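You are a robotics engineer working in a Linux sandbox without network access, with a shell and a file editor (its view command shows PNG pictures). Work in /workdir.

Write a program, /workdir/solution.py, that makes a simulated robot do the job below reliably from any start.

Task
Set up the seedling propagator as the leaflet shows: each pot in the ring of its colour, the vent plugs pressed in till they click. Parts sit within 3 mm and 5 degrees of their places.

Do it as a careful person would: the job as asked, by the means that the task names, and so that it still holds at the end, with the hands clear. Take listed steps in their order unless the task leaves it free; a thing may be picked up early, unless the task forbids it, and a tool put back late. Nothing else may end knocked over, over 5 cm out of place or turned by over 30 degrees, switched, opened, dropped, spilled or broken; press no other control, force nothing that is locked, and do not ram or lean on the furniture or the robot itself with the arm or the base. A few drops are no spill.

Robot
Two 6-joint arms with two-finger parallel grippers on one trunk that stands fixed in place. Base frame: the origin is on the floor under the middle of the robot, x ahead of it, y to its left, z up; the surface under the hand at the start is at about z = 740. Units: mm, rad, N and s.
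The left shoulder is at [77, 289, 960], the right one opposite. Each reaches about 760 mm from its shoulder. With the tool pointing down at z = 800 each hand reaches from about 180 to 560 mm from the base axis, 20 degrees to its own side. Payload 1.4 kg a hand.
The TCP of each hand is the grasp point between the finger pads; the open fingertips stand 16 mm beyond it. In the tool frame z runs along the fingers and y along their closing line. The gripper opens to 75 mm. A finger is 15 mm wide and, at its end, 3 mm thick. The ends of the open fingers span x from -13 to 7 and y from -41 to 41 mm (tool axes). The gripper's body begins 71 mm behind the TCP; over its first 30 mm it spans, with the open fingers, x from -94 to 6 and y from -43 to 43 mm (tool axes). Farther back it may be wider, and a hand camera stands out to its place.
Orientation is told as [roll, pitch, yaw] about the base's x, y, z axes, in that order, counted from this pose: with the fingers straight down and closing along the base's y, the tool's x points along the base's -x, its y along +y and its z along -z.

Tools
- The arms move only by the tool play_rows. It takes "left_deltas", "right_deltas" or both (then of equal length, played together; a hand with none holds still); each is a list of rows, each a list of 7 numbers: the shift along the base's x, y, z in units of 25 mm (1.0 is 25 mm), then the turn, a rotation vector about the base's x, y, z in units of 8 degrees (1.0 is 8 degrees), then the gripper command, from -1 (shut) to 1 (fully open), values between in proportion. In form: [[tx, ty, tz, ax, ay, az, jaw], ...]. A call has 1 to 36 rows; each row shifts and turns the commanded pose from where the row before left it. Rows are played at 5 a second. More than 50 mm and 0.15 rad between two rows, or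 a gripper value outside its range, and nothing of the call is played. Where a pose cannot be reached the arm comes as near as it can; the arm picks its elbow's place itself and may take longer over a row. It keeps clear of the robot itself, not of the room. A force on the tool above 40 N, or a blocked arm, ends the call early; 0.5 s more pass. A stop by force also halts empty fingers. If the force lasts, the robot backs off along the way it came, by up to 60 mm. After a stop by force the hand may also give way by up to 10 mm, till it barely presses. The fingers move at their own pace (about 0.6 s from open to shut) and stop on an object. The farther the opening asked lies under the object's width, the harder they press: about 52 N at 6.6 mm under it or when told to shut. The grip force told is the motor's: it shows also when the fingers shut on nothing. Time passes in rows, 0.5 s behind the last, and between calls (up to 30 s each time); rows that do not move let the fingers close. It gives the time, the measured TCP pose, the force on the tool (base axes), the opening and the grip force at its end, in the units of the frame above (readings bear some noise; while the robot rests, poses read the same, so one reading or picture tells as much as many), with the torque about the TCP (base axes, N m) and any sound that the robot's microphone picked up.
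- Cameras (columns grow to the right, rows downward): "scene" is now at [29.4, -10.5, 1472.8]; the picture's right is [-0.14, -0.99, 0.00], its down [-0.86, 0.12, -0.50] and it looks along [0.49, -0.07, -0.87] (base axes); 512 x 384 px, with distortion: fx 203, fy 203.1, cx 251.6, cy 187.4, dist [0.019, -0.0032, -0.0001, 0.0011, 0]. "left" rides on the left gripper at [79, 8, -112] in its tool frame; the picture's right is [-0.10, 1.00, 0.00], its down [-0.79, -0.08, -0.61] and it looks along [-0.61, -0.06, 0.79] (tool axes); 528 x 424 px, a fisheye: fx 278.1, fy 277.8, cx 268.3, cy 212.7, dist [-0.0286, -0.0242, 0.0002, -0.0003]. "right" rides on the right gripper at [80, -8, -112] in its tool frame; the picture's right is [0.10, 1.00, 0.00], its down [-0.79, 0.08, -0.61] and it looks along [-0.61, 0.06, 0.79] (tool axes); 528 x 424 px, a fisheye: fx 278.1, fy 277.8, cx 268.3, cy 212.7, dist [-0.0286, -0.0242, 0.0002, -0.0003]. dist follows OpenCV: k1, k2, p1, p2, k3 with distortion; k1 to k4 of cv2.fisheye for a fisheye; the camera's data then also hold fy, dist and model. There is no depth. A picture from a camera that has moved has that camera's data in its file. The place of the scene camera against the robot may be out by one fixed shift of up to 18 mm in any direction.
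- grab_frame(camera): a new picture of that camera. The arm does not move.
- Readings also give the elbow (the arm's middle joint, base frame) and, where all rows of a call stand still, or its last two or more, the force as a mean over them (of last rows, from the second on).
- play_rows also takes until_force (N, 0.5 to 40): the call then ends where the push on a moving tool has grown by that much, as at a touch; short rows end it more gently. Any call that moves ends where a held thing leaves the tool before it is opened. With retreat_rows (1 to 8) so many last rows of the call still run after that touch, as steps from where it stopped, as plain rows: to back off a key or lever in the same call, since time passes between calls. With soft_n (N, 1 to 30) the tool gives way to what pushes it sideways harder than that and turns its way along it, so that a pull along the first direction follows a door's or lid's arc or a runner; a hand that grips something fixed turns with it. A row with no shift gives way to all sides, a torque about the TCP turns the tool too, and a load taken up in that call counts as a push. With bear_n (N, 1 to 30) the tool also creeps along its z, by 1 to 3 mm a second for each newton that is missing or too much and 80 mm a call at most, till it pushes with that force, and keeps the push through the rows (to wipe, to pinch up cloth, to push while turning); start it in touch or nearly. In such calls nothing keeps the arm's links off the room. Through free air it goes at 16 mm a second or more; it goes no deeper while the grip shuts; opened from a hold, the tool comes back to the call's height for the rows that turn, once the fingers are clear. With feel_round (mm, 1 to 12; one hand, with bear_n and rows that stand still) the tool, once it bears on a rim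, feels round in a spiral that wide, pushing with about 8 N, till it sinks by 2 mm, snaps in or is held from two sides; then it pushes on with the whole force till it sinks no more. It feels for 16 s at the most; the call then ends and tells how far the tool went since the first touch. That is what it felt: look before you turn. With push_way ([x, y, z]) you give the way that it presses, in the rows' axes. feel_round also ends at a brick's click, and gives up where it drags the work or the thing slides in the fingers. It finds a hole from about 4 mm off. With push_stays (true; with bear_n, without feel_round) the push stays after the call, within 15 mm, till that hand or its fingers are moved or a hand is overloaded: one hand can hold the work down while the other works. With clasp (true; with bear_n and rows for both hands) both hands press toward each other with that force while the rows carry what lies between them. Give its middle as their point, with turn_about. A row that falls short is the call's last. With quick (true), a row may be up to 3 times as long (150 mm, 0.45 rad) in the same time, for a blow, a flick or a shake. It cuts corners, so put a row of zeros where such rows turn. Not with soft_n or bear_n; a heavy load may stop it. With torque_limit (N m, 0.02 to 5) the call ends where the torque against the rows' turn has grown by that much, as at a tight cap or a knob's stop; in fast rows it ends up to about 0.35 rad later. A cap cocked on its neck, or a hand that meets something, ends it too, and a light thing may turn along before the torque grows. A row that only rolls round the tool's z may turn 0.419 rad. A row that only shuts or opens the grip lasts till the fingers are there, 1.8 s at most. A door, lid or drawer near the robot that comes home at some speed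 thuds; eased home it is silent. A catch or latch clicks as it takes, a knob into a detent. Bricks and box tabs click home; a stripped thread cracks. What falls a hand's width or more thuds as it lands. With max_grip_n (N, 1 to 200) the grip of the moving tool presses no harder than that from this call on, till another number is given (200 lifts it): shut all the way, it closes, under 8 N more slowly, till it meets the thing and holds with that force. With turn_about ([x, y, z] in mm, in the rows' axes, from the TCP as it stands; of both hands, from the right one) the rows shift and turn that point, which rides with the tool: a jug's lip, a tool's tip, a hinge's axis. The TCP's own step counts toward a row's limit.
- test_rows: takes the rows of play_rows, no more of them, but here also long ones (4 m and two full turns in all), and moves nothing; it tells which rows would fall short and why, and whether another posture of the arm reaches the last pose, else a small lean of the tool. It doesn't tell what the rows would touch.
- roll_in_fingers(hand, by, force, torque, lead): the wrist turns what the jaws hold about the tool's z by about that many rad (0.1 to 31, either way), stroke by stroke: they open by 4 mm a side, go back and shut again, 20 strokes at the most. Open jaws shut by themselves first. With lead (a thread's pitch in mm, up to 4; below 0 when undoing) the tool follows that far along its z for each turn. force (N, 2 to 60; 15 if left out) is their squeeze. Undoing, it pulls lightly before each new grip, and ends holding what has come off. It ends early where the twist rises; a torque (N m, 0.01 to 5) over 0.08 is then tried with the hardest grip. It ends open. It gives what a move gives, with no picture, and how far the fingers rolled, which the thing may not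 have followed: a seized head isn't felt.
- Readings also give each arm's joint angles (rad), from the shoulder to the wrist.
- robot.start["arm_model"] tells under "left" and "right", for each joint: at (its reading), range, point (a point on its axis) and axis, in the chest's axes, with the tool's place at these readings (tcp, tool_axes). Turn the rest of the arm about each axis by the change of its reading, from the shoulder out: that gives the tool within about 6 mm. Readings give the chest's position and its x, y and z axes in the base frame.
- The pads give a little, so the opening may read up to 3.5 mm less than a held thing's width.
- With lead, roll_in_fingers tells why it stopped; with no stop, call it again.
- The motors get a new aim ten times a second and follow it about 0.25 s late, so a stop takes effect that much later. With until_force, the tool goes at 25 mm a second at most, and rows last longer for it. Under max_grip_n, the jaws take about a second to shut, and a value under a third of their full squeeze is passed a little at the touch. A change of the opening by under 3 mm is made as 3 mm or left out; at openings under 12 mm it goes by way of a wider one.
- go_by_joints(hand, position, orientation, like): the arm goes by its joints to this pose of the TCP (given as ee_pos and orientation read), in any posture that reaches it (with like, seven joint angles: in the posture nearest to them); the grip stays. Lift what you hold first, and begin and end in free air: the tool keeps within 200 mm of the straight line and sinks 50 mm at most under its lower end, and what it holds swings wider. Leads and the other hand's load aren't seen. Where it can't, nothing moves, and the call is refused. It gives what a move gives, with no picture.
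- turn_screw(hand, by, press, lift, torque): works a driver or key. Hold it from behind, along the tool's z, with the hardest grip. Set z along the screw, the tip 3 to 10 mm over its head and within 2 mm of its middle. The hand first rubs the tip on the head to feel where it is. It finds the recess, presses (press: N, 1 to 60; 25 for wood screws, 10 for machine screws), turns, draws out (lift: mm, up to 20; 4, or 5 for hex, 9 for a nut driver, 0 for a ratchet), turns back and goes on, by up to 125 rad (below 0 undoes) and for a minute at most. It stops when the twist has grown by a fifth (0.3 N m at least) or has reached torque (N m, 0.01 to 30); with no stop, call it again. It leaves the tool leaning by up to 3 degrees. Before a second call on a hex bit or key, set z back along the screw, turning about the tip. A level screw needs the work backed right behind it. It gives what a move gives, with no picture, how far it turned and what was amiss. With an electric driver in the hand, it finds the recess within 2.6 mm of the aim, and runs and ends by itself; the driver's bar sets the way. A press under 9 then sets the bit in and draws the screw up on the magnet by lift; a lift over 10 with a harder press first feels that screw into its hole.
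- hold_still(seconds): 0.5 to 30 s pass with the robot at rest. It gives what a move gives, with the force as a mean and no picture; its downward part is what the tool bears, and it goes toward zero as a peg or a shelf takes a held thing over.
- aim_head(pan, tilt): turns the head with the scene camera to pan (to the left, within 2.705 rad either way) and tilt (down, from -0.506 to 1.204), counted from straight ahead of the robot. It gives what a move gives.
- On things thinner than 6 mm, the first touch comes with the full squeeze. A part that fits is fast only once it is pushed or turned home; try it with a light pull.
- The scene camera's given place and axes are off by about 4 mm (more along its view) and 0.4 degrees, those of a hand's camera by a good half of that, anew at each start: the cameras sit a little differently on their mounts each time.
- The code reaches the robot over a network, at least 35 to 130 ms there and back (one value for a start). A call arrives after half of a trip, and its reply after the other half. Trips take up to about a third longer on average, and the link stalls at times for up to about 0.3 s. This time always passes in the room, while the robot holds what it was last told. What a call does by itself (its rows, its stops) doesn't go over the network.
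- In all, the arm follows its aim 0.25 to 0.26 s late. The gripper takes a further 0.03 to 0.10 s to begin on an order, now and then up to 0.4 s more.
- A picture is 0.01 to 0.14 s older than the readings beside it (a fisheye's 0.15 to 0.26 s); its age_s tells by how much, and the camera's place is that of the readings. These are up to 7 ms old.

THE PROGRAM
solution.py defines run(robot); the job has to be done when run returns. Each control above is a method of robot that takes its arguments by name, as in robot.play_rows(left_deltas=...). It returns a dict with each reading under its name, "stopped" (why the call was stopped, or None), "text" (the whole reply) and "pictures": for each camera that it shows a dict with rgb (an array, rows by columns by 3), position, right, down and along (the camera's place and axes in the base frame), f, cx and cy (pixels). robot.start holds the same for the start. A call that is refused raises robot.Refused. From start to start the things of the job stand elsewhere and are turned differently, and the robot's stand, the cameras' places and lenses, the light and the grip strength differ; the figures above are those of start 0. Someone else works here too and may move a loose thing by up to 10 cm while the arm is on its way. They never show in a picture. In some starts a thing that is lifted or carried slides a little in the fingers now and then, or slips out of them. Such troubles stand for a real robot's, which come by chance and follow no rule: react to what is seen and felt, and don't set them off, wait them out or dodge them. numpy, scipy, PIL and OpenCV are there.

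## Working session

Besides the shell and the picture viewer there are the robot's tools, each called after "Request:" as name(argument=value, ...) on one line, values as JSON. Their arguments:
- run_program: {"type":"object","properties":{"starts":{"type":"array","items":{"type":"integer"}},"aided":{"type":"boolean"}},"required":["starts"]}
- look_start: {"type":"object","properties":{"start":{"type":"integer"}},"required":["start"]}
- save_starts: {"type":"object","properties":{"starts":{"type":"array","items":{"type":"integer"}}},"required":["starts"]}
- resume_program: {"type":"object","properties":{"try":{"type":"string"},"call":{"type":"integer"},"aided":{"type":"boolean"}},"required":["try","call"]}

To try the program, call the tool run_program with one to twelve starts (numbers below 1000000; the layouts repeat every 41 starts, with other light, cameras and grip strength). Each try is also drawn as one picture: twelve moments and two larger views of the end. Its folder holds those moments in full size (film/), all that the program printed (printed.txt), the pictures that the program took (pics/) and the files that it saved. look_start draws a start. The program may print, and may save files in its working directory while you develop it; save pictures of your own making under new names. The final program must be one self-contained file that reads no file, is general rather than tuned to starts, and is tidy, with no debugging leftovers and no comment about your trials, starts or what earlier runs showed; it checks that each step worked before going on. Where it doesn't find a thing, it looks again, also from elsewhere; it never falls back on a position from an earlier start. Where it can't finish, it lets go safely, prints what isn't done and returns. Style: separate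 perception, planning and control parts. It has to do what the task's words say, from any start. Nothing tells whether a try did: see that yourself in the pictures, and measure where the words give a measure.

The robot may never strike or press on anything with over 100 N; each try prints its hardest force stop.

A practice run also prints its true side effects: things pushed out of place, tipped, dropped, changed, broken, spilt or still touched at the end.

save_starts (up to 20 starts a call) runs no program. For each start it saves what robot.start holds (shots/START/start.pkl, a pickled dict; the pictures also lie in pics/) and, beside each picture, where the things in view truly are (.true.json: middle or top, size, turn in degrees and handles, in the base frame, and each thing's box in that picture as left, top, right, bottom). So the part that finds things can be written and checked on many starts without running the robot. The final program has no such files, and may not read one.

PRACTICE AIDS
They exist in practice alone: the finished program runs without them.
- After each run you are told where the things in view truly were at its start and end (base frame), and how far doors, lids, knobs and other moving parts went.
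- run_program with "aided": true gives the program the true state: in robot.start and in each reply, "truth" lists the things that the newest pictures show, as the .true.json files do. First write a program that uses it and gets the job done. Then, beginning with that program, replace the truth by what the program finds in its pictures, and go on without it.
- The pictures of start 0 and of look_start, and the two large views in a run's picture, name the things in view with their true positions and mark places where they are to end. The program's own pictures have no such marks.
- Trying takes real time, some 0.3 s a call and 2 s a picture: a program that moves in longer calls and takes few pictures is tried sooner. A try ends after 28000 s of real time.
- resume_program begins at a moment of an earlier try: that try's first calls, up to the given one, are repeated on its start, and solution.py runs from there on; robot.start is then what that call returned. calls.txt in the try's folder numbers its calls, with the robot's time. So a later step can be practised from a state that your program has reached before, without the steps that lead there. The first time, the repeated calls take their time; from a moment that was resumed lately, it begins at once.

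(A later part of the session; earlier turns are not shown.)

```bash
cd /workdir && cat src/a_geometry.py src/b_models.py
```

```text
"""Sets up the seedling propagator: rack, gauge tube, float, four pots, dome and two vent plugs.

The file has four parts: models (geometry of the parts and of the arms), perception (finding the parts and fitting
their outlines to the pictures), planning (grasps, free places and paths) and control (moves and the job's steps).
Units are mm and rad. A pose is a 4 x 4 matrix.
"""
import collections
import contextlib
import functools
import itertools

import cv2
import numpy as np
from scipy import ndimage
from scipy.spatial import ConvexHull
from scipy.spatial.transform import Rotation

TABLE = 740.0
DEG = np.pi / 180
UP = np.array([0.0, 0.0, 1.0])
FINGERS_DOWN = np.diag([-1.0, 1.0, -1.0])
PAD_MIDDLE = np.array([1.0, 0.0, 8.0])

# The kit's measures that say where the parts go.
TRAY_FLOOR, LEDGE, RIM, PLATE, TUBE_FLOOR, ROOF, STUB = 4.0, 26.0, 34.0, 22.0, 4.0, 78.4, 6.0
RINGS = {"yellow": (56, 27), "white": (56, -27), "blue": (-56, 27), "orange": (-56, -27)}
VENTS = (55.2, -55.2)
LEAFLET_HALF, LEAFLET_HEIGHT, LEAFLET_LEAN = 210.0, 265.0, 27 * DEG
# The front edge of the deck on which the arms stand.
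DECK_FRONT, DECK_TOP = 161.0, 860.0

NEAR, FAR = 0.08, -0.08
COLOURS = ["green", "blue", "yellow", "orange", "coral", "red", "pale", "white", "light", "dark"]


# ======================================================================================================================
# Models
# ======================================================================================================================

def turn(vector):
    return cv2.Rodrigues(np.asarray(vector, float))[0]


def turn_vector(matrix):
    return Rotation.from_matrix(matrix).as_rotvec()


def turn_between(start, end):
    """The shortest turn, as a vector, that takes one unit vector to another."""
    axis = np.cross(start, end)
    return unit(axis) * np.arctan2(length(axis), start @ end)


def about_x(angle):
    return turn([angle, 0, 0])


def about_y(angle):
    return turn([0, angle, 0])


def about_z(angle):
    return turn([0, 0, angle])


def make_pose(position=(0, 0, 0), axes=None):
    pose = np.eye(4)
    pose[:3, 3] = position
    if axes is not None:
        pose[:3, :3] = axes
    return pose


def inverse(pose):
    return make_pose(-pose[:3, :3].T @ pose[:3, 3], pose[:3, :3].T)


def carry(pose, points):
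    """Points, given in a pose's frame, in its parent's frame. One point may be given with many poses."""
    return np.asarray(points, float) @ np.swapaxes(pose[..., :3, :3], -1, -2) + pose[..., :3, 3]


def shifted(pose, shift):
    return make_pose(pose[:3, 3] + shift, pose[:3, :3])


def nudged(pose, step):
    """The pose after a shift (step[:3]) and a turn about its own origin (step[3:]), both in its parent's axes."""
    return make_pose(pose[:3, 3] + step[:3], turn(step[3:]) @ pose[:3, :3])


def step_between(start, end):
    return np.r_[end[:3, 3] - start[:3, 3], turn_vector(end[:3, :3] @ start[:3, :3].T)]


def heading(pose):
    return np.arctan2(pose[1, 0], pose[0, 0])


def lean(pose):
    return np.arccos(np.clip(pose[2, 2], -1, 1))


def length(vector):
    return np.linalg.norm(vector, axis=-1)


def unit(vector):
    return vector / np.maximum(length(vector), 1e-9)[..., None]


def ramp(value, start, end):
    return np.clip((value - start) / (end - start), 0, 1)


def circle(radius, z, centre=(0, 0), count=40):
    angle = np.arange(count) * 2 * np.pi / count
    return np.c_[centre[0] + radius * np.cos(angle), centre[1] + radius * np.sin(angle), np.full(count, float(z))]


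def rectangle(half_x, half_y, z):
    return np.array([[half_x, half_y, z], [-half_x, half_y, z], [-half_x, -half_y, z], [half_x, -half_y, z]], float)


def along_line(corners, eye, spacing):
    """Points on a closed line at even steps of the angle of sight, with the line's direction at each."""
    sides = np.roll(corners, -1, 0) - corners
    sight = corners + sides / 2 - eye
    ends = np.r_[0, np.cumsum(length(np.cross(sides, unit(sight))) / length(sight) + 1e-9)]
    count = int(np.clip(ends[-1] / spacing, 8, 160))
    marks = (np.arange(count) + 0.5) * ends[-1] / count
    side = np.searchsorted(ends, marks) - 1
    part = (marks - ends[side]) / (ends[side + 1] - ends[side])
    return corners[side] + sides[side] * part[:, None], unit(sides[side])


class Solid:
    """A convex piece of a part. Its outline is looked for in pictures if it has a colour."""

    def __init__(self, vertices, colour=None, clear=False):
        self.vertices = np.asarray(vertices, float)
        self.colour, self.clear = colour, clear
        self.planes = np.unique(ConvexHull(self.vertices).equations.round(5), axis=0)
        self.centre = (self.vertices.min(0) + self.vertices.max(0)) / 2
        self.radius = length(self.vertices - self.centre).max()

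    def distance(self, points):
        """About the distance of points from the solid, below zero inside it."""
        return (points @ self.planes[:, :3].T + self.planes[:, 3]).max(-1)

    def blocks(self, eye, points, grown):
        """Which of the sight lines from the eye to the points pass through the solid, grown by a margin."""
        sight = points - eye
        near = length(np.cross(unit(sight), self.centre - eye)) < self.radius + 2 * abs(grown)
        if near.any():
            height = self.planes[:, :3] @ eye + self.planes[:, 3] - grown
            rate = sight[near] @ self.planes[:, :3].T
            crossing = -height / np.where(np.abs(rate) < 1e-9, 1e-9, rate)
            enter = np.where(rate <= -1e-9, crossing, 0).max(1)
            leave = np.where(rate > -1e-9, crossing, 1).min(1)
            near[near] = enter < leave
        return near

    def outline(self, eye):
        """The vertices on the solid's silhouette, in order."""
        along = unit(self.centre - eye)
        side = unit(np.cross(along, [0.31, 0.95, 0.04]))
        sight = self.vertices - eye
        flat = sight @ np.array([side, np.cross(along, side)]).T / np.maximum(sight @ along, 1)[:, None]
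        return self.vertices[cv2.convexHull(flat.astype(np.float32), returnPoints=False).ravel()]


def box(xs, ys, zs, colour=None, clear=False):
    return Solid(list(itertools.product(xs, ys, zs)), colour, clear)


def lathe(profile, colour=None, count=40):
    """A convex solid of revolution, from (radius, height) pairs."""
    return Solid(np.vstack([circle(radius, z, count=count) for radius, z in profile]), colour)


class Mark:
    """A closed level line on a part that shows as an edge, with a colour on its inner or its outer side.

    With facing above (or below) zero it is used just where its outward normal points toward (or away from) the eye by
    that much. Some marks are used just from within some distance, or just from steeply above.
    """

    def __init__(self, corners, colour, inside, facing=0.0, within=np.inf, steep=0.04):
        self.corners, self.colour, self.inside = corners, colour, inside
        self.facing, self.within, self.steep = facing, within, steep

    def shows_from(self, eye):
        sight = eye - self.corners.mean(0)
        return unit(sight)[2] > self.steep and length(sight) < self.within


class Grip:
    """A way to hold a part: where, along which line and how hard the fingers close, and how low their tips go."""

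    def __init__(self, place, azimuth, width, low, top, squeeze=200, cost=0.0):
        self.place, self.azimuth, self.width, self.low, self.top = place, azimuth, width, low, top
        self.squeeze, self.cost, self.depth = squeeze, cost, top - low

    def opening(self, gap):
        return min(round(self.width + gap), 75)

    def tool(self, tilt):
        """The tool's pose in the part's frame, leaning by the tilt about the closing line."""
        axes = about_z(self.azimuth - np.pi / 2) @ about_y(-tilt) @ FINGERS_DOWN
        height = self.low + 7 * (np.cos(tilt) + abs(np.sin(tilt)))
        return make_pose(np.r_[self.place, height] - axes @ PAD_MIDDLE, axes)


class Kind:
    """The shape of a part. Its frame has the origin in the middle of its foot, x along its length and z up."""

    def __init__(self, name, solids, marks=(), grips=(), is_round=False, bulk=None, veil=None, backdrops=(), snaps=False):
        self.name, self.solids, self.marks, self.grips, self.is_round = name, solids, marks, grips, is_round
        self.bulk, self.veil, self.backdrops, self.snaps = bulk or solids, veil, backdrops, snaps
        self.vertices = np.vstack([solid.vertices for solid in solids])
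        self.hull = box(*np.c_[self.vertices.min(0), self.vertices.max(0)])
        self.half, self.height = self.vertices[:, :2].max(0), self.vertices[:, 2].max()
        self.turns = np.array([make_pose(axes=about_z(a * DEG)) for a in range(0, 360, 15 if is_round else 180)])

    def sole(self, margin):
        """Points all over the part's footprint, widened by a margin."""
        xs, ys = (np.linspace(-half, half, int(half / 9) + 2) for half in self.half + margin)
        return np.array(list(itertools.product(xs, ys, [0])))

    def edges(self, eye, spacing):
        """The edge points that the part does not hide itself: places, directions, outward ways and colours."""
        found = []
        for solid in (solid for solid in self.solids if solid.colour):
            points, ways = along_line(solid.outline(eye), eye, spacing)
            outward = unit(np.cross(ways, points - eye))
            outward *= np.sign(((points - solid.centre) * outward).sum(1))[:, None]
            beside, keep = points + 0.8 * outward, np.ones(len(points), bool)
            for other in (other for other in self.solids if other is not solid):
                if other.colour == solid.colour:
                    keep &= ~other.blocks(eye, eye + 3 * (beside - eye), 0)
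                elif not other.clear and not solid.clear:
                    keep &= ~other.blocks(eye, beside, 0)
            found.append((points[keep], ways[keep], outward[keep], np.full(keep.sum(), COLOURS.index(solid.colour))))
        for mark in (mark for mark in self.marks if mark.shows_from(eye)):
            points, ways = along_line(mark.corners, eye, spacing)
            outward = np.cross(ways, UP)
            keep = np.sign(mark.facing) * (unit(eye - points) * outward).sum(1) >= abs(mark.facing)
            for other in (other for other in self.solids if not other.clear):
                keep &= ~other.blocks(eye, points + 3.5 * unit(eye - points), 0.3)
            outward = outward if mark.inside else -outward
            found.append((points[keep], ways[keep], outward[keep], np.full(keep.sum(), COLOURS.index(mark.colour))))
        return [np.concatenate(column) for column in zip(*found)]


def bevelled_box(half_x, half_y, low, high, bevel, colour, clear=False):
    rings = [rectangle(half_x - dx, half_y - dy, z) for z in (low, high - bevel) for dx, dy in ((bevel, 0), (0, bevel))]
    return Solid(np.vstack([*rings, rectangle(half_x - bevel, half_y - bevel, high)]), colour, clear)


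def make_tray():
    solids = [bevelled_box(101, 66, 0, RIM, 1.6, "green", clear=True), box((-100, 100), (-65, 65), (0, TRAY_FLOOR - 1))]
    grips = []
    for side in (1, -1):
        for inner_x, inner_y, top in ((97.8, 63, RIM - 0.3), (91, 55.8, LEDGE)):
            solids += [box((side * inner_x, side * 100), (-65, 65), (0, top)),
                       box((-100, 100), (side * inner_y, side * 65), (0, top))]
        grips += [Grip((side * 96, 0), 0, 10, 12, RIM), Grip((0, side * 61), np.pi / 2, 10, 12, RIM)]
    steps = [(97.8, 63, RIM, False), (97.8, 63, LEDGE, True), (91, 55.8, LEDGE, False), (91, 55.8, TRAY_FLOOR, True)]
    marks = [Mark(rectangle(x, y, z), "light", inside, FAR, 300) for x, y, z, inside in steps]
    return Kind("tray", solids, marks, grips, bulk=solids[1:])


def make_rack():
    """The rack is held by a tab or, where those are out of reach, by the edge of its plate beside a hole."""
    solids, grips = [box((-89.6, 89.6), (-54.55, 54.55), (PLATE - 1, PLATE), "pale")], []
    for side in (1, -1):
        solids += [box((-3.5, 3.5), (side * 26, side * 52), (PLATE, 44))]
        solids += [box((x - 4, x + 4), (side * 46, side * 53), (0, PLATE - 1)) for x in (-84, 84)]
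        grips += [Grip((0, side * 39), 0, 7, 28, 44), Grip((0, side * 39), np.pi / 2, 26, 28, 44)]
    marks = [Mark(circle(11.75, PLATE), "light", False, NEAR)]
    for colour, (x, y) in RINGS.items():
        marks += [Mark(circle(24.5, PLATE + 0.2, (x, y)), colour, True),
                  Mark(circle(19.25, PLATE + 0.2, (x, y)), colour, False, NEAR)]
        grips += [Grip((np.sign(x) * 81, y), 0, 16, 12, PLATE, cost=6),
                  Grip((x, np.sign(y) * 49), np.pi / 2, 10, 12, PLATE, cost=6)]
    rings = [Solid(np.vstack([circle(24.5, z, RINGS[colour], 16) for z in (PLATE - 1, PLATE)]), colour) for colour in RINGS]
    return Kind("rack", solids, marks, grips, backdrops=[solids[0], *rings])


def make_dome():
    shell = Solid(np.vstack([rectangle(95.1, 59.6, 0), rectangle(95.1, 59.6, 10.5), rectangle(87.4, 52.8, ROOF + 0.6)]),
                  "pale", clear=True)
    marks = [Mark(rectangle(95.1, 59.6, 10.5), "light", True, FAR), Mark(rectangle(93.8, 59.1, 10.5), "light", False, NEAR)]
    for x in VENTS:
        marks += [Mark(circle(14, ROOF, (x, 0)), "green", True), Mark(circle(9.55, ROOF, (x, 0)), "green", False)]
    return Kind("dome", [shell, bevelled_box(6.5, 23.55, ROOF + 0.6, 100, 1.2, "green")], marks,
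                [Grip((0, 0), 0, 13, 84, 100), Grip((0, 0), np.pi / 2, 47, 84, 100)], veil=shell)


def make_pot(colour):
    shade = "pale" if colour == "white" else colour
    solids = [lathe([(15.4, 0), (19.1, 33.6)], shade), lathe([(21, 33.6), (21, 43.3)], shade),
              lathe([(3, 43.3), (15, 56), (12, 68)], count=10)]
    inner, outer = circle(18.9, 43.3), circle(21, 43.3)
    marks = [Mark(inner, colour, False, 0.35, 260), Mark(inner, colour, False, within=260, steep=0.92)]
    if colour == "white":
        marks = [Mark(inner, colour, False, within=260), Mark(outer, colour, True, within=260)]
    return Kind(colour + " pot", solids, marks, [Grip((0, 0), 0, 42, 29, 45, 30)], True)


def make_tube():
    solids = [lathe([(9.6, 0), (10.88, 1.2), (10.88, 43.7), (10.55, 44)], "dark")]
    return Kind("tube", solids, [Mark(circle(7.3, 42.5), "dark", True, FAR)], [Grip((0, 0), 0, 22, 30, 44)], True)


def make_float():
    solids = [lathe([(6.4, 0), (6.77, 0.6), (6.77, 30.1), (3.1, 31.1)], "coral"), lathe([(3.1, 31), (3.1, 50)], "coral"),
              lathe([(3.1, 49.5), (5.83, 51.8), (5.83, 65.3), (5.1, 66)], "coral")]
    return Kind("float", solids, [], [Grip((0, 0), 0, 12, 52, 66)], True)


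def make_plug():
    solids = [lathe([(13.8, STUB - 0.3), (13.8, 18.5), (12.3, 20)], "red"), lathe([(9, 0), (9, STUB)], count=12)]
    marks = [Mark(circle(9.6, 20), "dark", True, within=210), Mark(circle(7.9, 20), "dark", False, within=210)]
    return Kind("plug", solids, marks, [Grip((0, 0), 0, 28, 10, 20)], True, snaps=True)


def make_deck():
    return Kind("deck", [box((-100, DECK_FRONT), (-455, 455), (DECK_TOP - 20, DECK_TOP))])


class OpenFingers:
    """The outline of the open fingers, as the hand's own camera sees it."""
    name, solids, is_round = "fingers", (), False
    OUTLINE = np.array([[-46.9, 1.95, -32.8], [-7.05, 0, 13.9], [7.9, 0, 14.1], [6.6, 3.04, 12], [6.1, 7.72, -12.1],
                        [7.3, 22.65, -51.3]])

    def __init__(self, opening):
        self.outlines = [(self.OUTLINE + [0, opening / 2, 0]) * [1, side, 1] for side in (1, -1)]

    def edges(self, eye, spacing):
        found = []
        for outline, k in itertools.product(self.outlines, (0, 3, 4)):
            points = np.linspace(outline[k], outline[k + 1], 32)[3:-3]
            ways = np.tile(unit(outline[k + 1] - outline[k]), (len(points), 1))
            outward = unit(np.cross(ways, points - eye))
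            outward *= np.sign(outward[:, 1] * outline[0, 1])[:, None] * (1 if k else -1)
            found.append((points, ways, outward, np.full(len(points), COLOURS.index("dark"))))
        return [np.concatenate(column) for column in zip(*found)]


# Level cuts through a finger: z, the ends in x, and the thickness.
FINGER_CUTS = np.array([[15, -7, 8, 3], [-12, -29, 7, 8], [-51, -62, 7, 23], [-70, -80, 7, 24]], float)


@functools.lru_cache(maxsize=None)
def hand_kind(opening):
    """The fingers and the gripper's body in the tool's frame."""
    solids = [box((-94, 8), (-60, 60), (-101, -68))]
    for side, cuts in itertools.product((1, -1), (FINGER_CUTS[:2], FINGER_CUTS[1:])):
        solids.append(Solid([(x, side * (opening / 2 + y), z) for z, *xs, thick in cuts for x in xs for y in (0, thick)]))
    return Kind("hand", solids)


@functools.lru_cache(maxsize=None)
def hand_points(opening):
    """Points on the fingers, and on the body, the wrist and the camera with some room around, in the tool's frame."""
    points = []
    for z in (15, 11, 6, 0, -8, -18, -30, -45, -60):
        back, front, thick = (np.interp(-z, -FINGER_CUTS[:, 0], FINGER_CUTS[:, k]) for k in (1, 2, 3))
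        points += [(x, side * (opening / 2 + y), z) for x in np.linspace(back, front, 3) for y in (0, thick)
                   for side in (1, -1)]
    points += itertools.product(np.linspace(-100, 12, 5), np.linspace(-60, 60, 6), [-66])
    points += itertools.product([-100, 12], np.linspace(-60, 60, 6), [-105])
    points += itertools.product([5], [-30, 0, 30], [-140, -180, -220, -260])
    points += [(87 + x, y, z - 122) for x, z, _ in circle(25, 0, count=8) for y in (-28, 0, 28)]
    return np.array(points, float)


class Arm:
    """The kinematics of one arm."""
    LIMITS = np.array([[-2.583, 3.019], [-1.536, 2.059], [0.35, 3.054], [-1.536, 1.536], [0.035, 3.107], [-2.059, 2.059]])
    STIFFNESS = 1000 * np.array([80.0, 80, 80, 10, 10, 10])
    SHOULDER, UPPER, FORE, WRIST, TOOL = 20, 264, np.array([245, 0, 60]), 74, np.array([44, 0, 166.3])
    FLANGE = np.array([[0, 0, 1], [0, 1, 0], [-1, 0, 0]], float)

    def __init__(self, side):
        self.side, self.sign = side, 1 if side == "left" else -1
        self.base = np.array([60.0, 300 * self.sign, 960])

    def chain(self, joints):
        """The tool's pose, and the twist that each joint gives it (velocity at the origin, then the axis)."""
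        ways = np.array([[0, 0, -self.sign], [0, 1, 0], [0, 1, 0], [0, 1, 0], [0, 0, self.sign], [-self.sign, 0, 0]])
        links = [[self.SHOULDER, 0, 0], [0, 0, self.UPPER], self.FORE, [self.WRIST, 0, 0], [0, 0, 0],
                 self.FLANGE @ self.TOOL]
        point, axes, points, lines = self.base, np.eye(3), [], []
        for angle, way, link in zip(joints - np.array([0, 0, 1, 0, 1, 0]) * np.pi / 2, ways, links):
            points.append(point)
            lines.append(axes @ way)
            axes = axes @ turn(angle * way)
            point = point + axes @ link
        return make_pose(point, axes @ self.FLANGE), np.c_[np.cross(points, lines), lines].T

    def forward(self, joints):
        return self.chain(joints)[0]

    def jacobian(self, joints, point):
        """How a point that rides with the tool shifts, and how the tool turns, with each joint."""
        twists = self.chain(joints)[1]
        return np.vstack([twists[:3] + np.cross(twists[3:].T, point).T, twists[3:]])

    def inverse(self, poses):
        """The joints for one or many poses of the tool. Where a pose is out of reach, the elbow is past its limit."""
        axes = poses[..., :3, :3]
        x, y, z = np.moveaxis(poses[..., :3, 3] - axes @ self.TOOL - self.base, -1, 0)
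        yaw = np.arctan2(y, x)
        cos, sin, flange = np.cos(yaw)[..., None], np.sin(yaw)[..., None], axes @ self.FLANGE.T
        ahead, aside = cos * flange[..., 0, :] + sin * flange[..., 1, :], cos * flange[..., 1, :] - sin * flange[..., 0, :]
        pitch = np.arctan2(-flange[..., 2, 0], ahead[..., 0])
        out, up = np.hypot(x, y) - self.SHOULDER - self.WRIST * np.cos(pitch), z + self.WRIST * np.sin(pitch)
        fore = length(self.FORE)
        stretch = (out ** 2 + up ** 2 - self.UPPER ** 2 - fore ** 2) / (2 * self.UPPER * fore)
        bend, excess = np.arccos(np.clip(stretch, -1, 0.989)), np.maximum(stretch - 0.989, 0)
        shoulder = np.arctan2(out, up) - np.arctan2(fore * np.sin(bend), self.UPPER + fore * np.cos(bend))
        elbow = bend + np.arctan2(self.FORE[2], self.FORE[0])
        return np.stack([-self.sign * yaw, shoulder, elbow - 10 * excess, pitch - shoulder - elbow + np.pi / 2,
                         np.pi / 2 + self.sign * np.arcsin(np.clip(aside[..., 0], -1, 1)),
                         -self.sign * np.arctan2(-aside[..., 2], aside[..., 1])], -1)

    def margin(self, joints):
        """How far the joints are from the nearest limit; the stretched arm counts as one."""
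        return np.minimum(joints - self.LIMITS[:, 0], self.LIMITS[:, 1] - joints).min(-1)

    def within(self, joints):
        return np.clip(joints, self.LIMITS[:, 0] + 0.04, self.LIMITS[:, 1] - 0.04)
```

```bash
cd /workdir && sed -n 1,330p src/c_percep.py
```

```text
# ======================================================================================================================
# Perception
# ======================================================================================================================

WOOD_CHROMA = np.array([0.13, -0.17])
# For the first six COLOURS, seen from the wood's chroma: hue (degrees), its half width, least and full strength.
HUES = [(192, 27, 0.14, 0.36), (135, 25, 0.27, 0.45), (277, 20, 0.12, 0.35), (326, 24, 0.10, 0.30),
        (339, 17, 0.20, 0.50), (4, 15, 0.18, 0.45)]
# Through the dome only these colours show, as a faint tint.
VEILED = [COLOURS.index(colour) for colour in ("blue", "yellow", "orange", "coral")]
TINTS = np.array([[np.cos(hue * DEG), np.sin(hue * DEG)] for hue, *_ in HUES]) / 0.14


def spread(level=0.0, upright=0.0, tilt=0.0, yaw=0.0):
    """Standard deviations of a pose: in x and y, in z, and (in degrees) about x and y and about z."""
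    return np.array([level, level, upright, tilt * DEG, tilt * DEG, yaw * DEG])


# How a part may lie off in the fingers (in the tool's axes) when they have just closed, and how it may slide there.
IN_HAND = np.array([0.8, 0.5, 0.8, 0.6 * DEG, 1.5 * DEG, 0.6 * DEG])
SLIDING = np.array([0.7, 0.1, 0.7, 0.2 * DEG, 1.2 * DEG, 0.2 * DEG])


class View:
    """A picture of a hand's fisheye camera, with one map for each colour that the parts have."""

    def __init__(self, picture, camera):
        self.rgb = picture["rgb"].astype(np.float32)
        self.size = np.array(self.rgb.shape[1::-1])
        self.focal = np.array([picture["f"], picture["fy"]])
        self.middle = np.array([picture["cx"], picture["cy"]])
        self.dist = np.r_[1, picture["dist"]]
        self.field = self.shows(np.indices(self.size).T)
        self.chroma, light = self._against_wood(camera)
        self.maps = self._colour_maps(self.chroma, light)

    def pixels(self, local):
        """The pixels of points given in the camera's own frame."""
        radius = np.hypot(local[..., 0], local[..., 1]) + 1e-9
        angle = np.minimum(np.arctan2(radius, local[..., 2]), 1.4)
        bent = angle * np.polyval(self.dist[::-1], angle ** 2)
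        return local[..., :2] * (bent / radius)[..., None] * self.focal + self.middle

    def shows(self, pixels):
        return ((pixels > 4) & (pixels < self.size - 5)).all(-1) & (length(pixels - self.middle) < 0.93 * self.focal[0])

    @staticmethod
    def sample(image, pixels):
        """An image's values at a two-dimensional array of pixels."""
        return cv2.remap(image, pixels.astype(np.float32), None, cv2.INTER_LINEAR, borderMode=cv2.BORDER_REPLICATE)

    def lookup(self, pixels, colours, veiled):
        """How much of its own colour each pixel has."""
        column, row = np.moveaxis(np.clip(np.rint(pixels), 0, self.size - 1).astype(int), -1, 0)
        values = self.maps[row, column, colours]
        if veiled.any():
            values = np.where(veiled, (self.chroma[row, column] * TINTS[colours * veiled]).sum(-1), values)
        return values

    def _against_wood(self, camera):
        """Chroma and brightness, counted from those of the table's wood to be rid of the camera's colour cast."""
        logs = np.log(cv2.GaussianBlur(self.rgb, (0, 0), 0.7) + 12)
        chroma, light = logs[..., [0, 2]] - logs[..., 1:2], logs.mean(-1)
        table = np.moveaxis(np.mgrid[200:760:8, -560:480:8, TABLE:TABLE + 1], 0, -1)[:, :, 0]
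        spots = self.pixels(carry(inverse(camera), table))
        tones, lights = (self.sample(image, spots)[self.shows(spots)] for image in (chroma, light))
        wood, level = WOOD_CHROMA, np.median(light)
        for reach in (0.15, 0.1, 0.07):
            alike = (length(tones - wood) < reach) & (lights > 4.1)
            if alike.sum() > 20:
                wood, level = np.median(tones[alike], 0), np.median(lights[alike])
        return chroma - wood.astype(np.float32), light - np.float32(level)

    @staticmethod
    def _colour_maps(away, light):
        hue, strength = np.arctan2(away[..., 1], away[..., 0]) / np.float32(DEG), length(away)
        maps = [ramp(strength, low, high) * ramp(np.abs((hue - middle + 180) % 360 - 180), width + 6, width - 6)
                for middle, width, low, high in HUES]
        neutral = ramp(away @ np.float32([-0.6, 0.8]), 0.03, 0.15) * ramp(length(away + WOOD_CHROMA), 0.28, 0.16)
        pale = neutral * ramp(light, -0.75, -0.45)
        return np.stack([*maps, pale, 0.6 * pale + light, light / 0.6, -light / 0.6], -1).astype(np.float32)


class HeadView(View):
    """A picture of the head's camera, which has an ordinary lens."""

    def pixels(self, local):
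        flat = np.clip(local[..., :2] / np.maximum(local[..., 2:], 1), -1.7, 1.7)
        return flat * np.polyval(self.dist[2::-1], (flat ** 2).sum(-1))[..., None] * self.focal + self.middle

    def shows(self, pixels):
        return ((pixels > 1) & (pixels < self.size - 2)).all(-1)


def camera_pose(picture):
    axes = np.array([picture["right"], picture["down"], picture["along"]], float).T
    return make_pose(picture["position"], turn(turn_vector(axes)))


def find_leaflets(picture):
    """The poses of the leaflets' feet, from the paper's lower and side edges in a picture of the head's camera."""
    camera = camera_pose(picture)
    view = HeadView(picture, camera)
    paper = cv2.GaussianBlur(np.clip(view.maps[..., COLOURS.index("white")], 0, 1), (0, 0), 0.6)
    probes = []
    for inset in (7, -12):
        edge = [(inset, y) for y in np.linspace(-195, 195, 14)]
        edge += [(up, side * (LEAFLET_HALF - inset)) for up in np.linspace(20, 140, 7) for side in (1, -1)]
        probes += [(up * np.sin(LEAFLET_LEAN), y, up * np.cos(LEAFLET_LEAN)) for up, y in edge]
    feet = np.moveaxis(np.mgrid[500:960:6, -700:900:8, TABLE:TABLE + 1], 0, -1).reshape(-1, 1, 3)
    yaws, scores = np.arange(-20, 21, 2) * DEG, []
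    for yaw in yaws:
        values = view.sample(paper, view.pixels(carry(inverse(camera), feet + probes @ about_z(yaw).T)))
        inside, outside = np.split(values, 2, axis=1)
        scores.append((inside - outside).mean(1))
    best, found = np.max(scores, 0), []
    while best.max() > 0.42:
        k = np.argmax(best)
        found.append(make_pose(feet[k, 0], about_z(yaws[np.argmax(np.array(scores)[:, k])])))
        print('leaflet', found[-1][:2, 3], best[k])  # dbg
        best[np.abs(feet[:, 0, 1] - feet[k, 0, 1]) < 2 * LEAFLET_HALF] = 0
    return found


class Frame:
    """A pose relative to a parent frame, or to the base if it has none."""

    def __init__(self, parent=None, pose=np.eye(4)):
        self.parent, self.pose = parent, pose

    @property
    def world(self):
        return self.parent.world @ self.pose if self.parent else self.pose

    def lineage(self):
        return [self] + (self.parent.lineage() if self.parent else [])

    @property
    def root(self):
        return self.lineage()[-1]

    def move_by(self, step):
        self.pose = nudged(self.pose, step)

    def twists(self):
        """The twist in the base frame that each of the six numbers of a step gives."""
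        axes = self.parent.world[:3, :3] if self.parent else np.eye(3)
        return np.block([[axes, np.cross(self.world[:3, 3], axes.T).T], [np.zeros((3, 3)), axes]])


class Thing(Frame):
    def __init__(self, kind, parent=None, pose=np.eye(4)):
        super().__init__(parent, pose)
        self.kind = kind

    @property
    def middle(self):
        return carry(self.world, self.kind.hull.centre)

    def spread(self, level, upright=0.0, tilt=0.0, yaw=0.0):
        """Standard deviations for this thing's pose. How a round thing is turned does not matter."""
        return spread(level, upright, tilt, 0 if self.kind.is_round and lean(self.world) < 1 else yaw)


class Posture(Frame):
    """The tool's pose as the joints' readings give it, with offsets for the sag that the motors do not see."""

    def __init__(self, arm, parent):
        super().__init__(parent)
        self.arm, self.joints, self.offsets = arm, np.zeros(6), np.zeros(6)

    def read(self, joints):
        self.joints = joints
        self.pose, self._twists = self.arm.chain(joints + self.offsets)

    def move_by(self, step):
        self.offsets = self.offsets + step
        self.read(self.joints)

    def twists(self):
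        return self._twists


class Belief:
    """The frames whose poses are estimated, with the covariance of their errors (a Kalman filter's state)."""

    def __init__(self):
        self.frames, self.covariance = [], np.zeros((0, 0))

    def slot(self, frame):
        return slice(6 * self.frames.index(frame), 6 * self.frames.index(frame) + 6)

    def reset(self, frame, deviations, keep=0.0):
        """Forgets the frame's error, or all but a part of it, and gives it these deviations anew."""
        if frame not in self.frames:
            self.frames.append(frame)
            self.covariance = np.pad(self.covariance, (0, 6))
        self.covariance[self.slot(frame)] *= keep
        self.covariance[:, self.slot(frame)] *= keep
        self.loosen(frame, np.maximum(deviations, spread(0.02, 0.02, 0.005, 0.005)) * np.sqrt(1 - keep ** 2))

    def loosen(self, frame, deviations, pivot=None):
        """Adds doubt to a frame's pose; it turns about its origin or about a pivot, given in its parent's frame."""
        steps = np.diag(deviations)
        if pivot is not None:
            steps[:3] += np.cross(steps[3:].T, frame.pose[:3, 3] - pivot).T
        self.covariance[self.slot(frame), self.slot(frame)] += steps @ steps.T

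    def slopes(self, frame, points, ways):
        """How points that ride on a frame shift along the given ways, for a step of each estimated frame."""
        wrenches, slopes = np.c_[ways, np.cross(points, ways)], np.zeros((len(points), len(self.covariance)))
        for link in (link for link in frame.lineage() if link in self.frames):
            slopes[:, self.slot(link)] = wrenches @ link.twists()
        return slopes

    def pin(self, frame, deviation):
        """Takes in that the frame's origin is where it is thought to be, within this deviation."""
        slopes = self.slopes(frame, np.tile(frame.world[:3, 3], (3, 1)), np.eye(3))
        shared = slopes @ self.covariance
        self.covariance -= shared.T @ np.linalg.solve(shared @ slopes.T + deviation ** 2 * np.eye(3), shared)


class Track:
    """What one picture shows of one thing: how many edge points, which part of all, and how well they match."""

    def __init__(self, thing):
        self.thing, self.count, self.seen, self.match, self.fill = thing, 0, 0.0, 0.0, 0.0

    def choose_edges(self, view, camera, screens):
        """Picks the edge points that are neither hidden nor seen against their own colour; gives their number."""
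        own, eye = self.thing.world, camera[:3, 3]
        edges = self.thing.kind.edges(carry(inverse(own), eye), 0.011)
        world = carry(own, edges[0])
        keep = view.shows(view.pixels(carry(inverse(camera), world)))
        veiled, mute = np.zeros((2, len(world)), bool)
        world += 2.5 * unit(eye - world)
        for other in screens:
            back = inverse(other.world)
            start, ends = carry(back, eye), carry(back, world)
            if other is not self.thing and keep.any() and other.kind.hull.blocks(start, ends, 2).any():
                for solid in (solid for solid in other.kind.solids if not solid.clear):
                    keep &= ~solid.blocks(start, ends, 1.0)
                if other.kind.veil:
                    veiled |= other.kind.veil.blocks(start, ends, 0)
            for backdrop in other.kind.backdrops if self.thing.kind.is_round else ():
                mute |= (edges[3] == COLOURS.index(backdrop.colour)) & backdrop.blocks(start, 2 * ends - start, 0)
        self.seen = (keep & ~veiled).sum() / max(len(keep), 1)
        keep &= ~mute & (~veiled | np.isin(edges[3], VEILED))
        self.points, self.ways, self.outward, self.colours, self.veiled = (array[keep] for array in (*edges, veiled))
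        self.count = int(keep.sum())
        return self.count

    @property
    def good(self):
        return self.count >= 10 and self.match >= 0.42

    @property
    def convincing(self):
        return self.match >= 0.6 and self.in_view > 0.5

    @property
    def absent(self):
        return self.in_view > 0.7 and self.match < 0.3

    @property
    def quality(self):
        return self.match * ramp(self.fill, 0.15, 0.6)

    @property
    def evidence(self):
        return self.count * (self.match - 0.35)

    @property
    def in_view(self):
        return np.sqrt(ramp(self.count, 8, 24 if self.thing.kind.is_round else 150) * ramp(self.seen, 0.1, 0.8))


class Fit:
    """Updates a belief from one picture, by fitting the things' outlines to the edges in it."""

    def __init__(self, view, camera, belief, things, screens):
        self.view, self.camera, self.belief, self.screens = view, camera, belief, screens
        self.tracks = {thing: Track(thing) for thing in things}
        self.prior = np.linalg.inv(belief.covariance)
        self.normal, self.drift = self.prior, np.zeros(len(self.prior))

    def run(self):
        """Fits all things, then fits again without those that the picture does not bear out."""
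        tracks = self._settle(list(self.tracks.values()), (6, 4, 3, 2), search=True)
        self._settle([track for track in tracks if track.good], (2, 1.5))
        self.belief.covariance = np.linalg.inv(self.normal)
        return self.tracks

    def _settle(self, tracks, reaches, search=False):
        for k, reach in enumerate(reaches):
            if k % 2 == 0:
                tracks = [track for track in tracks if track.choose_edges(self.view, self.camera.world, self.screens) >= 10]
            for track in tracks:
                self._find_edges(track, reach, self._best_shift(track) if search and k == 0 else 0)
            for scale in (reach, reach / 2, reach / 3):
                self._improve(tracks, scale)
        return tracks

    def _draw(self, track):
        """The pixels of the edge points, and the normals there, which point away from the colour."""
        to_camera = inverse(self.camera.world) @ track.thing.world
        pixels, ahead, out = (self.view.pixels(carry(to_camera, track.points + 0.05 * way))
                              for way in (0, track.ways, track.outward))
        normals = unit(ahead - pixels)[:, ::-1] * [1, -1]
        track.normals = normals * np.where(((out - pixels) * normals).sum(1) < 0, -1, 1)[:, None]
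        track.found = pixels
        return pixels, track.normals

    def _best_shift(self, track):
        """The shift in the picture, within the belief's doubt, at which the outline meets its colours best."""
        pixels, normals = self._draw(track)
        slopes = self._misses(track)[1][::4]
        reach = min(3.5 * np.sqrt(((slopes @ self.belief.covariance) * slopes).sum(1).max()), 40)
        if reach < 3:
            return 0
        stride = max(1, len(pixels) // 90)
        pixels, normals, *colours = (array[::stride] for array in (pixels, normals, track.colours, track.veiled))
        shifts = 2.0 * np.array(list(itertools.product(range(-int(reach / 2), int(reach / 2) + 1), repeat=2)))
        spots = pixels + shifts[:, None]
        fall = self.view.lookup(spots - 2 * normals, *colours) - self.view.lookup(spots + 2 * normals, *colours)
        return shifts[np.argmax(np.clip(fall, -0.3, 0.6).mean(1) * (1 - 0.25 * (length(shifts) / reach) ** 2))]

    def _find_edges(self, track, reach, shift):
```

```bash
cd /workdir && sed -n 331,622p src/c_percep.py
```

```text
        """Searches across each edge point for the end of its colour, then for the steepest change beside that."""
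        pixels, normals = self._draw(track)
        steps = np.arange(-reach - 3, reach + 3.1, 0.5)
        lines = [(pixels + shift + k * normals[:, ::-1] * [1, -1])[:, None] + steps[:, None] * normals[:, None]
                 for k in (-1, 0, 1)]
        colour = sum(self.view.lookup(line, track.colours[:, None], track.veiled[:, None]) for line in lines) / 3
        rgb = sum(self.view.sample(self.view.rgb, line) for line in lines) / 3
        fall = -6.4 * ndimage.gaussian_filter1d(colour, 1.5, order=1, mode="nearest")
        steep = length(ndimage.gaussian_filter1d(rgb, 1.2, axis=1, order=1, mode="nearest"))
        rows = np.arange(len(pixels))
        best = np.argmax((fall * np.exp(-0.5 * (steps / reach) ** 2))[:, 6:-6], 1) + 6
        strength = ramp(fall[rows, best], 0.05, 0.3)
        for _ in range(3):
            best += np.argmax([steep[rows, best + k] for k in (-1, 0, 1)], 0) - 1
        before, peak, after = (steep[rows, best + k] for k in (-1, 0, 1))
        offset = steps[best] + 0.25 * np.clip((before - after) / np.minimum(before - 2 * peak + after, -1e-6), -1, 1)
        track.found = pixels + shift + offset[:, None] * normals
        track.weights = strength * ramp(peak, 0.7, 2.5) * (peak >= np.maximum(before, after))
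        filled = np.clip(colour[:, 1:len(steps) // 2].max(1), 0, 1)
        track.fill = np.average(filled, weights=1.001 - (track.colours == COLOURS.index("light")))

    def _misses(self, track):
        """How far each edge point lies from its edge (pixels), and how that changes with the belief's frames."""
        points = carry(track.thing.world, track.points)
        moved = carry(inverse(self.camera.world), points + np.vstack([np.zeros(3), 0.01 * np.eye(3)])[:, None])
        across = ((self.view.pixels(moved) - track.found) * track.normals).sum(-1)
        slope = (across[1:] - across[0]).T / 0.01
        return across[0], self.belief.slopes(track.thing, points, slope) - self.belief.slopes(self.camera, points, slope)

    def _improve(self, tracks, scale):
        """One robust Gauss-Newton step. The errors along one outline are alike, so many points count for less each.

        Blur makes a small part look wider or narrower than it is, so its width is not taken to tell its distance.
        """
        self.normal, pull = self.prior.copy(), self.prior @ self.drift
        for track in tracks:
            miss, slopes = self._misses(track)
            trust = track.weights / (1 + (miss / scale) ** 2) / (max(0.45, 0.4 * scale) ** 2 * (1 + track.count / 60))
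            swell = trust @ slopes / (trust.sum() + 1 / (0.6 if track.thing.kind.is_round else 0.1) ** 2)
            self.normal += (slopes - swell).T @ (trust[:, None] * slopes)
            pull += (slopes - swell).T @ (trust * miss)
            track.match = (np.minimum(2 * track.weights, 1) * ramp(np.abs(miss), 1.6, 0.8)).mean()
        step = -np.linalg.solve(self.normal, pull)
        self.drift += step
        for frame in self.belief.frames:
            frame.move_by(step[self.belief.slot(frame)])


def try_pose(shot, thing, deviations, screens):
    """Fits a stand-in for a part from a guessed pose, with the camera held fixed; gives its track."""
    belief = Belief()
    belief.reset(thing, deviations)
    return Fit(shot.view, Frame(pose=shot.camera), belief, [thing], screens).run()[thing]


class Finder:
    """Searches a stretch of the table for parts, in one picture that is laid flat at several heights."""
    CELL, LEVEL, RIM, COARSE = 3.0, 6.0, 45, 4

    def __init__(self, shot, area):
        self.shot, self.view, self.corner = shot, shot.view, np.r_[area[0], TABLE]
        nodes = (np.arange(0, (b - a) / self.CELL + 2 * self.RIM, self.COARSE) for a, b in zip(*area))
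        x, y = ((cells + (self.COARSE - 1) / 2 - self.RIM) * self.CELL for cells in nodes)
        self.nodes = self.corner + np.stack(np.meshgrid(x, y, [0], indexing="ij"), -1)[:, :, 0]

    def _flat(self, level, colour):
        """How much of a colour each cell of a level plane has."""
        pixels = self.view.pixels(carry(inverse(self.shot.camera), self.nodes + self.LEVEL * level * UP))
        pixels = cv2.resize(pixels.astype(np.float32), None, fx=self.COARSE, fy=self.COARSE)
        image = np.clip(self.view.maps[..., colour], 0, 1) * self.view.field
        return cv2.GaussianBlur(self.view.sample(image, pixels), (0, 0), 0.6)

    @staticmethod
    def _probes(kind, rest):
        """Points just inside and just outside the outline of a part that rests so, with their colours and signs."""
        standing = kind.is_round and lean(rest) < 1
        points, _, outward, colours = kind.edges(carry(inverse(rest), [-280 * standing, 0, 400]), 0.012)
        chosen = np.flatnonzero(colours != COLOURS.index("light"))
        chosen = chosen[::max(1, len(chosen) // 40)]
        inside, outside = (2.5, 6) if kind.is_round else (3, 9)
        probes = np.vstack([points[chosen] - inside * outward[chosen], points[chosen] + outside * outward[chosen]])
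        return carry(rest, probes), np.tile(colours[chosen], 2), np.repeat([1, -1], len(chosen)) / len(chosen)

    def guesses(self, kind, rest, count):
        """The poses at which the probes meet their colours best."""
        probes, colours, signs = self._probes(kind, rest)
        rows, columns = self.COARSE * np.array(self.nodes.shape[:2]) - 2 * self.RIM
        flat = functools.lru_cache(maxsize=None)(self._flat)
        yaws = np.arange(0, 360, (45 if lean(rest) < 1 else 15) if kind.is_round else 8) * DEG
        scores = np.zeros((len(yaws), rows, columns), np.float32)
        for score, yaw in zip(scores, yaws):
            cells = np.rint(probes @ about_z(yaw).T / [self.CELL, self.CELL, self.LEVEL]).astype(int)
            for (i, j, level), colour, sign in zip(cells + [self.RIM, self.RIM, 0], colours, signs):
                score += np.float32(sign) * flat(level, colour)[i:i + rows, j:j + columns]
        best = scores.max(0)
        peaks = np.argwhere((best == ndimage.maximum_filter(best, 13)) & (best > 0.2))
        peaks = sorted(peaks, key=lambda peak: -best[tuple(peak)])[:count]
        return [make_pose(self.corner + [self.CELL * i, self.CELL * j, 0], about_z(yaws[scores[:, i, j].argmax()]))
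                for i, j in peaks]

    def find(self, kind, rest, screens, count=4):
        """Sightings of a kind of part that rests in a given way: how sure each is, and its pose."""
        eye, sightings = self.shot.camera[:3, 3], []
        for guess in self.guesses(kind, rest, count):
            deviations = spread(7, 10, 2, 0 if kind.is_round and lean(rest) < 1 else 6)
            track = try_pose(self.shot, Thing(kind, pose=guess @ rest), deviations, screens)
            foot = track.thing.pose @ inverse(rest)
            place = eye + (foot[:3, 3] - eye) * (TABLE - eye[2]) / (foot[2, 3] - eye[2])
            sightings.append((track.quality * track.in_view, make_pose(place, about_z(heading(foot))) @ rest))
        return sightings


class Eye:
    """The frames that lead from one arm's readings to its true tool and camera, each with its own kind of error."""
    PLAY = spread(1.3, 1.2, 0.22, 0.2)
    SAG = np.array([0.008, 0.01, 0.018, 0.026, 0.028, 0.04])

    def __init__(self, arm, mount, belief):
        self.arm, self.belief, self.last_joints = arm, belief, None
        self.base = Frame()
        self.posture = Posture(arm, self.base)
        self.flange = Frame(self.posture)
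        self.tool = Frame(self.flange)
        self.camera = Frame(self.tool, mount)
        self.posture.read(arm.inverse(make_pose([380, 280 * arm.sign, 900], FINGERS_DOWN)))
        for frame, deviations in ((self.base, spread(7, 5)), (self.posture, self.SAG), (self.flange, spread(7, 5)),
                                  (self.tool, self.PLAY), (self.camera, spread(2.5, 2.5, 0.2, 0.2))):
            belief.reset(frame, deviations)
        belief.pin(self.tool, 3)

    def move_to(self, joints):
        """Takes the joints' readings at a new picture; the farther they moved, the less of the old play holds."""
        moved = 0 if self.last_joints is None else np.abs(joints - self.last_joints).sum()
        keep = 0.9 * np.exp(-moved / 0.4)
        self.posture.read(joints)
        self.tool.pose, self.last_joints = nudged(np.eye(4), keep * step_between(np.eye(4), self.tool.pose)), joints
        self.belief.reset(self.tool, self.PLAY, keep)
        self.belief.loosen(self.posture, np.full(6, 0.0015 * np.sqrt(moved)))

    def joints_for(self, tools):
        """The readings at which the true tool has one or many given poses."""
        poses = inverse(self.base.pose) @ tools @ inverse(self.flange.pose @ self.tool.pose)
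        return self.arm.inverse(poses) - self.posture.offsets

    def tool_at(self, joints):
        return self.base.pose @ self.arm.forward(joints + self.posture.offsets) @ self.flange.pose @ self.tool.pose


def squeezed(thing, hold, tool):
    """The pose that a thing takes when the fingers close on it: square to their pads and midway between them."""
    own, across = thing.world, tool[:3, 1]
    line = unit(across - own[:3, 2] * (own[:3, 2] @ across)) if thing.kind.is_round else own[:3, :3] @ hold[:3, 1]
    pivot = make_pose(carry(own @ hold, PAD_MIDDLE))
    step = np.r_[across * (across @ (tool[:3, 3] - pivot[:3, 3])), turn_between(line, across)]
    return nudged(pivot, step) @ inverse(pivot) @ own


def slid(pose, angle, way):
    """The pose, in the tool's frame, of a held part that has turned between the pads and slid some way down."""
    return make_pose(PAD_MIDDLE, about_y(angle)) @ make_pose(-PAD_MIDDLE) @ pose @ make_pose(-way * UP)


class Shot:
    """A picture with the readings that belong to it."""

    def __init__(self, eye, picture, opening, held):
        self.eye, self.joints, self.opening = eye, eye.posture.joints, opening
        self.tool, self.camera = eye.tool.world, eye.camera.world
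        self.view = View(picture, self.camera)
        self.load = [(held.kind, held.pose)] if held else []

    def riders(self, tool):
        """The hand and what it holds, with the tool at a given pose."""
        return [Thing(kind, pose=tool @ pose) for kind, pose in [(hand_kind(round(self.opening)), np.eye(4)), *self.load]]


class Scene:
    """All that is known of the parts and of the hands' true poses."""
    WHOLE_TABLE = np.array([[170, -740], [850, 580]])

    def __init__(self, parts):
        self.belief, self.parts, self.deck = Belief(), parts, Thing(make_deck())
        self.lost, self.doubted = set(parts), set()

    @property
    def things(self):
        """The parts whose places are known."""
        return [part for part in self.parts if self.lost.isdisjoint(part.lineage())]

    def attach(self, thing, parent, deviations, world=None):
        """Ties a thing to the frame that now carries it (None for the table)."""
        world = thing.world if world is None else world
        thing.parent, thing.pose = parent, inverse(parent.world) @ world if parent else world
        self.belief.reset(thing, deviations)
        self.lost.discard(thing)
        self.doubted.discard(thing)

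    def screens(self, shot, subject, tool=None):
        """What may hide a subject in a shot, or would if the shot were taken with the tool at another pose."""
        standing = [thing for thing in self.things if thing is not subject and shot.eye.tool not in thing.lineage()]
        riders = shot.riders(shot.tool if tool is None else tool)
        return [self.deck, *standing, *(riders[:1] if subject.parent is shot.eye.tool else riders)]

    def would_see(self, shot, tool, thing):
        """Which part of a thing's edges a shot would show if it were taken with the tool at another pose."""
        track = Track(thing)
        track.choose_edges(shot.view, tool @ shot.eye.camera.pose, self.screens(shot, thing, tool))
        return track.seen

    def calibrate(self, shot):
        """Finds how the camera sits on the hand, from the outline of the open fingers."""
        fingers = Thing(OpenFingers(shot.opening), shot.eye.tool)
        Fit(shot.view, shot.eye.camera, self.belief, [fingers], []).run()

    def observe(self, shot):
        """Updates the poses from a shot and notes the things that it misses; gives the track of each thing."""
        shot.eye.move_to(shot.joints)
        things = self.things
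        for thing in things:
            self.belief.loosen(thing, thing.spread(0.2, yaw=0.05) * (0.4 if thing.parent else 1))
        hand = Thing(hand_kind(round(shot.opening)), shot.eye.tool)
        tracks = Fit(shot.view, shot.eye.camera, self.belief, things, [*things, hand, self.deck]).run()
        shot.tool, shot.camera = shot.eye.tool.world, shot.eye.camera.world
        self.doubted |= {thing for thing in things if tracks[thing].absent}
        self.doubted -= {thing for thing in things if tracks[thing].good and tracks[thing].in_view > 0.5}
        return tracks

    def refit(self, thing, shot, parent, poses, deviations, least_count=10):
        """Tries other poses for a thing, in a parent's frame, and takes one that the shot bears out much better."""
        frame, screens = Frame(pose=parent.world), self.screens(shot, thing)
        poses = [inverse(frame.pose) @ thing.world, *poses]
        tracks = [try_pose(shot, Thing(thing.kind, frame, pose), deviations, screens) for pose in poses]
        best = max(tracks, key=lambda track: track.evidence)
        better = best.good and best.count >= least_count and best.evidence > 1.15 * max(tracks[0].evidence, 0) + 2
        DBG.note("   refit", *[f"{t.count}/{t.match:.2f}/t{lean(t.thing.world) / DEG:.0f}" for t in (tracks[0], best)], better)  # dbg
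        if better:
            self.attach(thing, parent, deviations, best.thing.world)
        return better

    def is_taken(self, kind, pose):
        """Whether a known thing already stands where this one is thought to be."""
        middle = carry(pose, kind.hull.centre)
        return any(other.kind.hull.distance(carry(inverse(other.world), middle)) < 6 for other in self.things)

    def support(self, thing, pose, shots):
        """How well all shots together bear out a small part near this pose, and the pose that they agree on."""
        guess, belief, sure, total = Thing(thing.kind, pose=pose), Belief(), 0, 0.4
        belief.reset(guess, spread(6, 0, 0, 0 if lean(pose) < 1 else 4))
        for shot in sorted(shots, key=lambda shot: length(shot.camera[:3, 3] - pose[:3, 3])):
            belief.loosen(guess, spread(1.2, 0.5))
            track = Fit(shot.view, Frame(pose=shot.camera), belief, [guess], self.screens(shot, thing)).run()[guess]
            sure, total = sure + track.quality * track.in_view ** 2, total + track.in_view ** 2
        return sure / total, make_pose([*guess.pose[:2, 3], pose[2, 3]], guess.pose[:3, :3])

    def locate(self, thing, finders):
        """Looks for a lost thing all over the finders' shots, and enters it if it is there."""
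        kind, sightings = thing.kind, []
        found = [s for finder in finders for s in finder.find(kind, np.eye(4), self.screens(finder.shot, thing))]
        for quality, pose in sorted(found, key=lambda sighting: -sighting[0]):
            is_new = all(length(pose[:2, 3] - other[:2, 3]) > 14 for _, other in sightings)
            if quality > 0.5 and is_new and not self.is_taken(kind, pose):
                sightings.append((quality, pose))
        if kind.is_round:
            sightings = [self.support(thing, pose, [finder.shot for finder in finders]) for _, pose in sightings[:7]]
        quality, pose = max(sightings, key=lambda sighting: sighting[0], default=(0, None))
        if quality > 0.5:
            if kind.name == "tray" and pose[:3, 0] @ thing.world[:3, 0] < 0:
                pose = pose @ kind.turns[1]
            self.attach(thing, None, spread(6) if kind.is_round else spread(25, yaw=4), pose)
        return quality > 0.5

    def relocate(self, thing, shots):
        """Looks for a thing around its last place; tells whether it was found."""
        area = np.clip(thing.world[:2, 3] + [[-170], [170]], *self.WHOLE_TABLE)
        self.lost.add(thing)
        found = self.locate(thing, [Finder(shot, area) for shot in shots])
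        self.lost.discard(thing)
        if found:
            self.observe(shots[-1])
        return found

    def survey(self, shots):
        """Finds the large parts first: they show how the arms sag, which sharpens the search for the small ones."""
        for large in (True, False):
            finders = [Finder(shot, self.WHOLE_TABLE) for shot in shots]
            for thing in (part for part in self.parts if part in self.lost and part.kind.is_round != large):
                if self.locate(thing, finders) and large:
                    for shot in sorted(shots, key=lambda shot: length(shot.camera[:3, 3] - thing.pose[:3, 3])):
                        self.observe(shot)
                    finders = [Finder(shot, self.WHOLE_TABLE) for shot in shots]
            for shot in shots:
                self.observe(shot)
```

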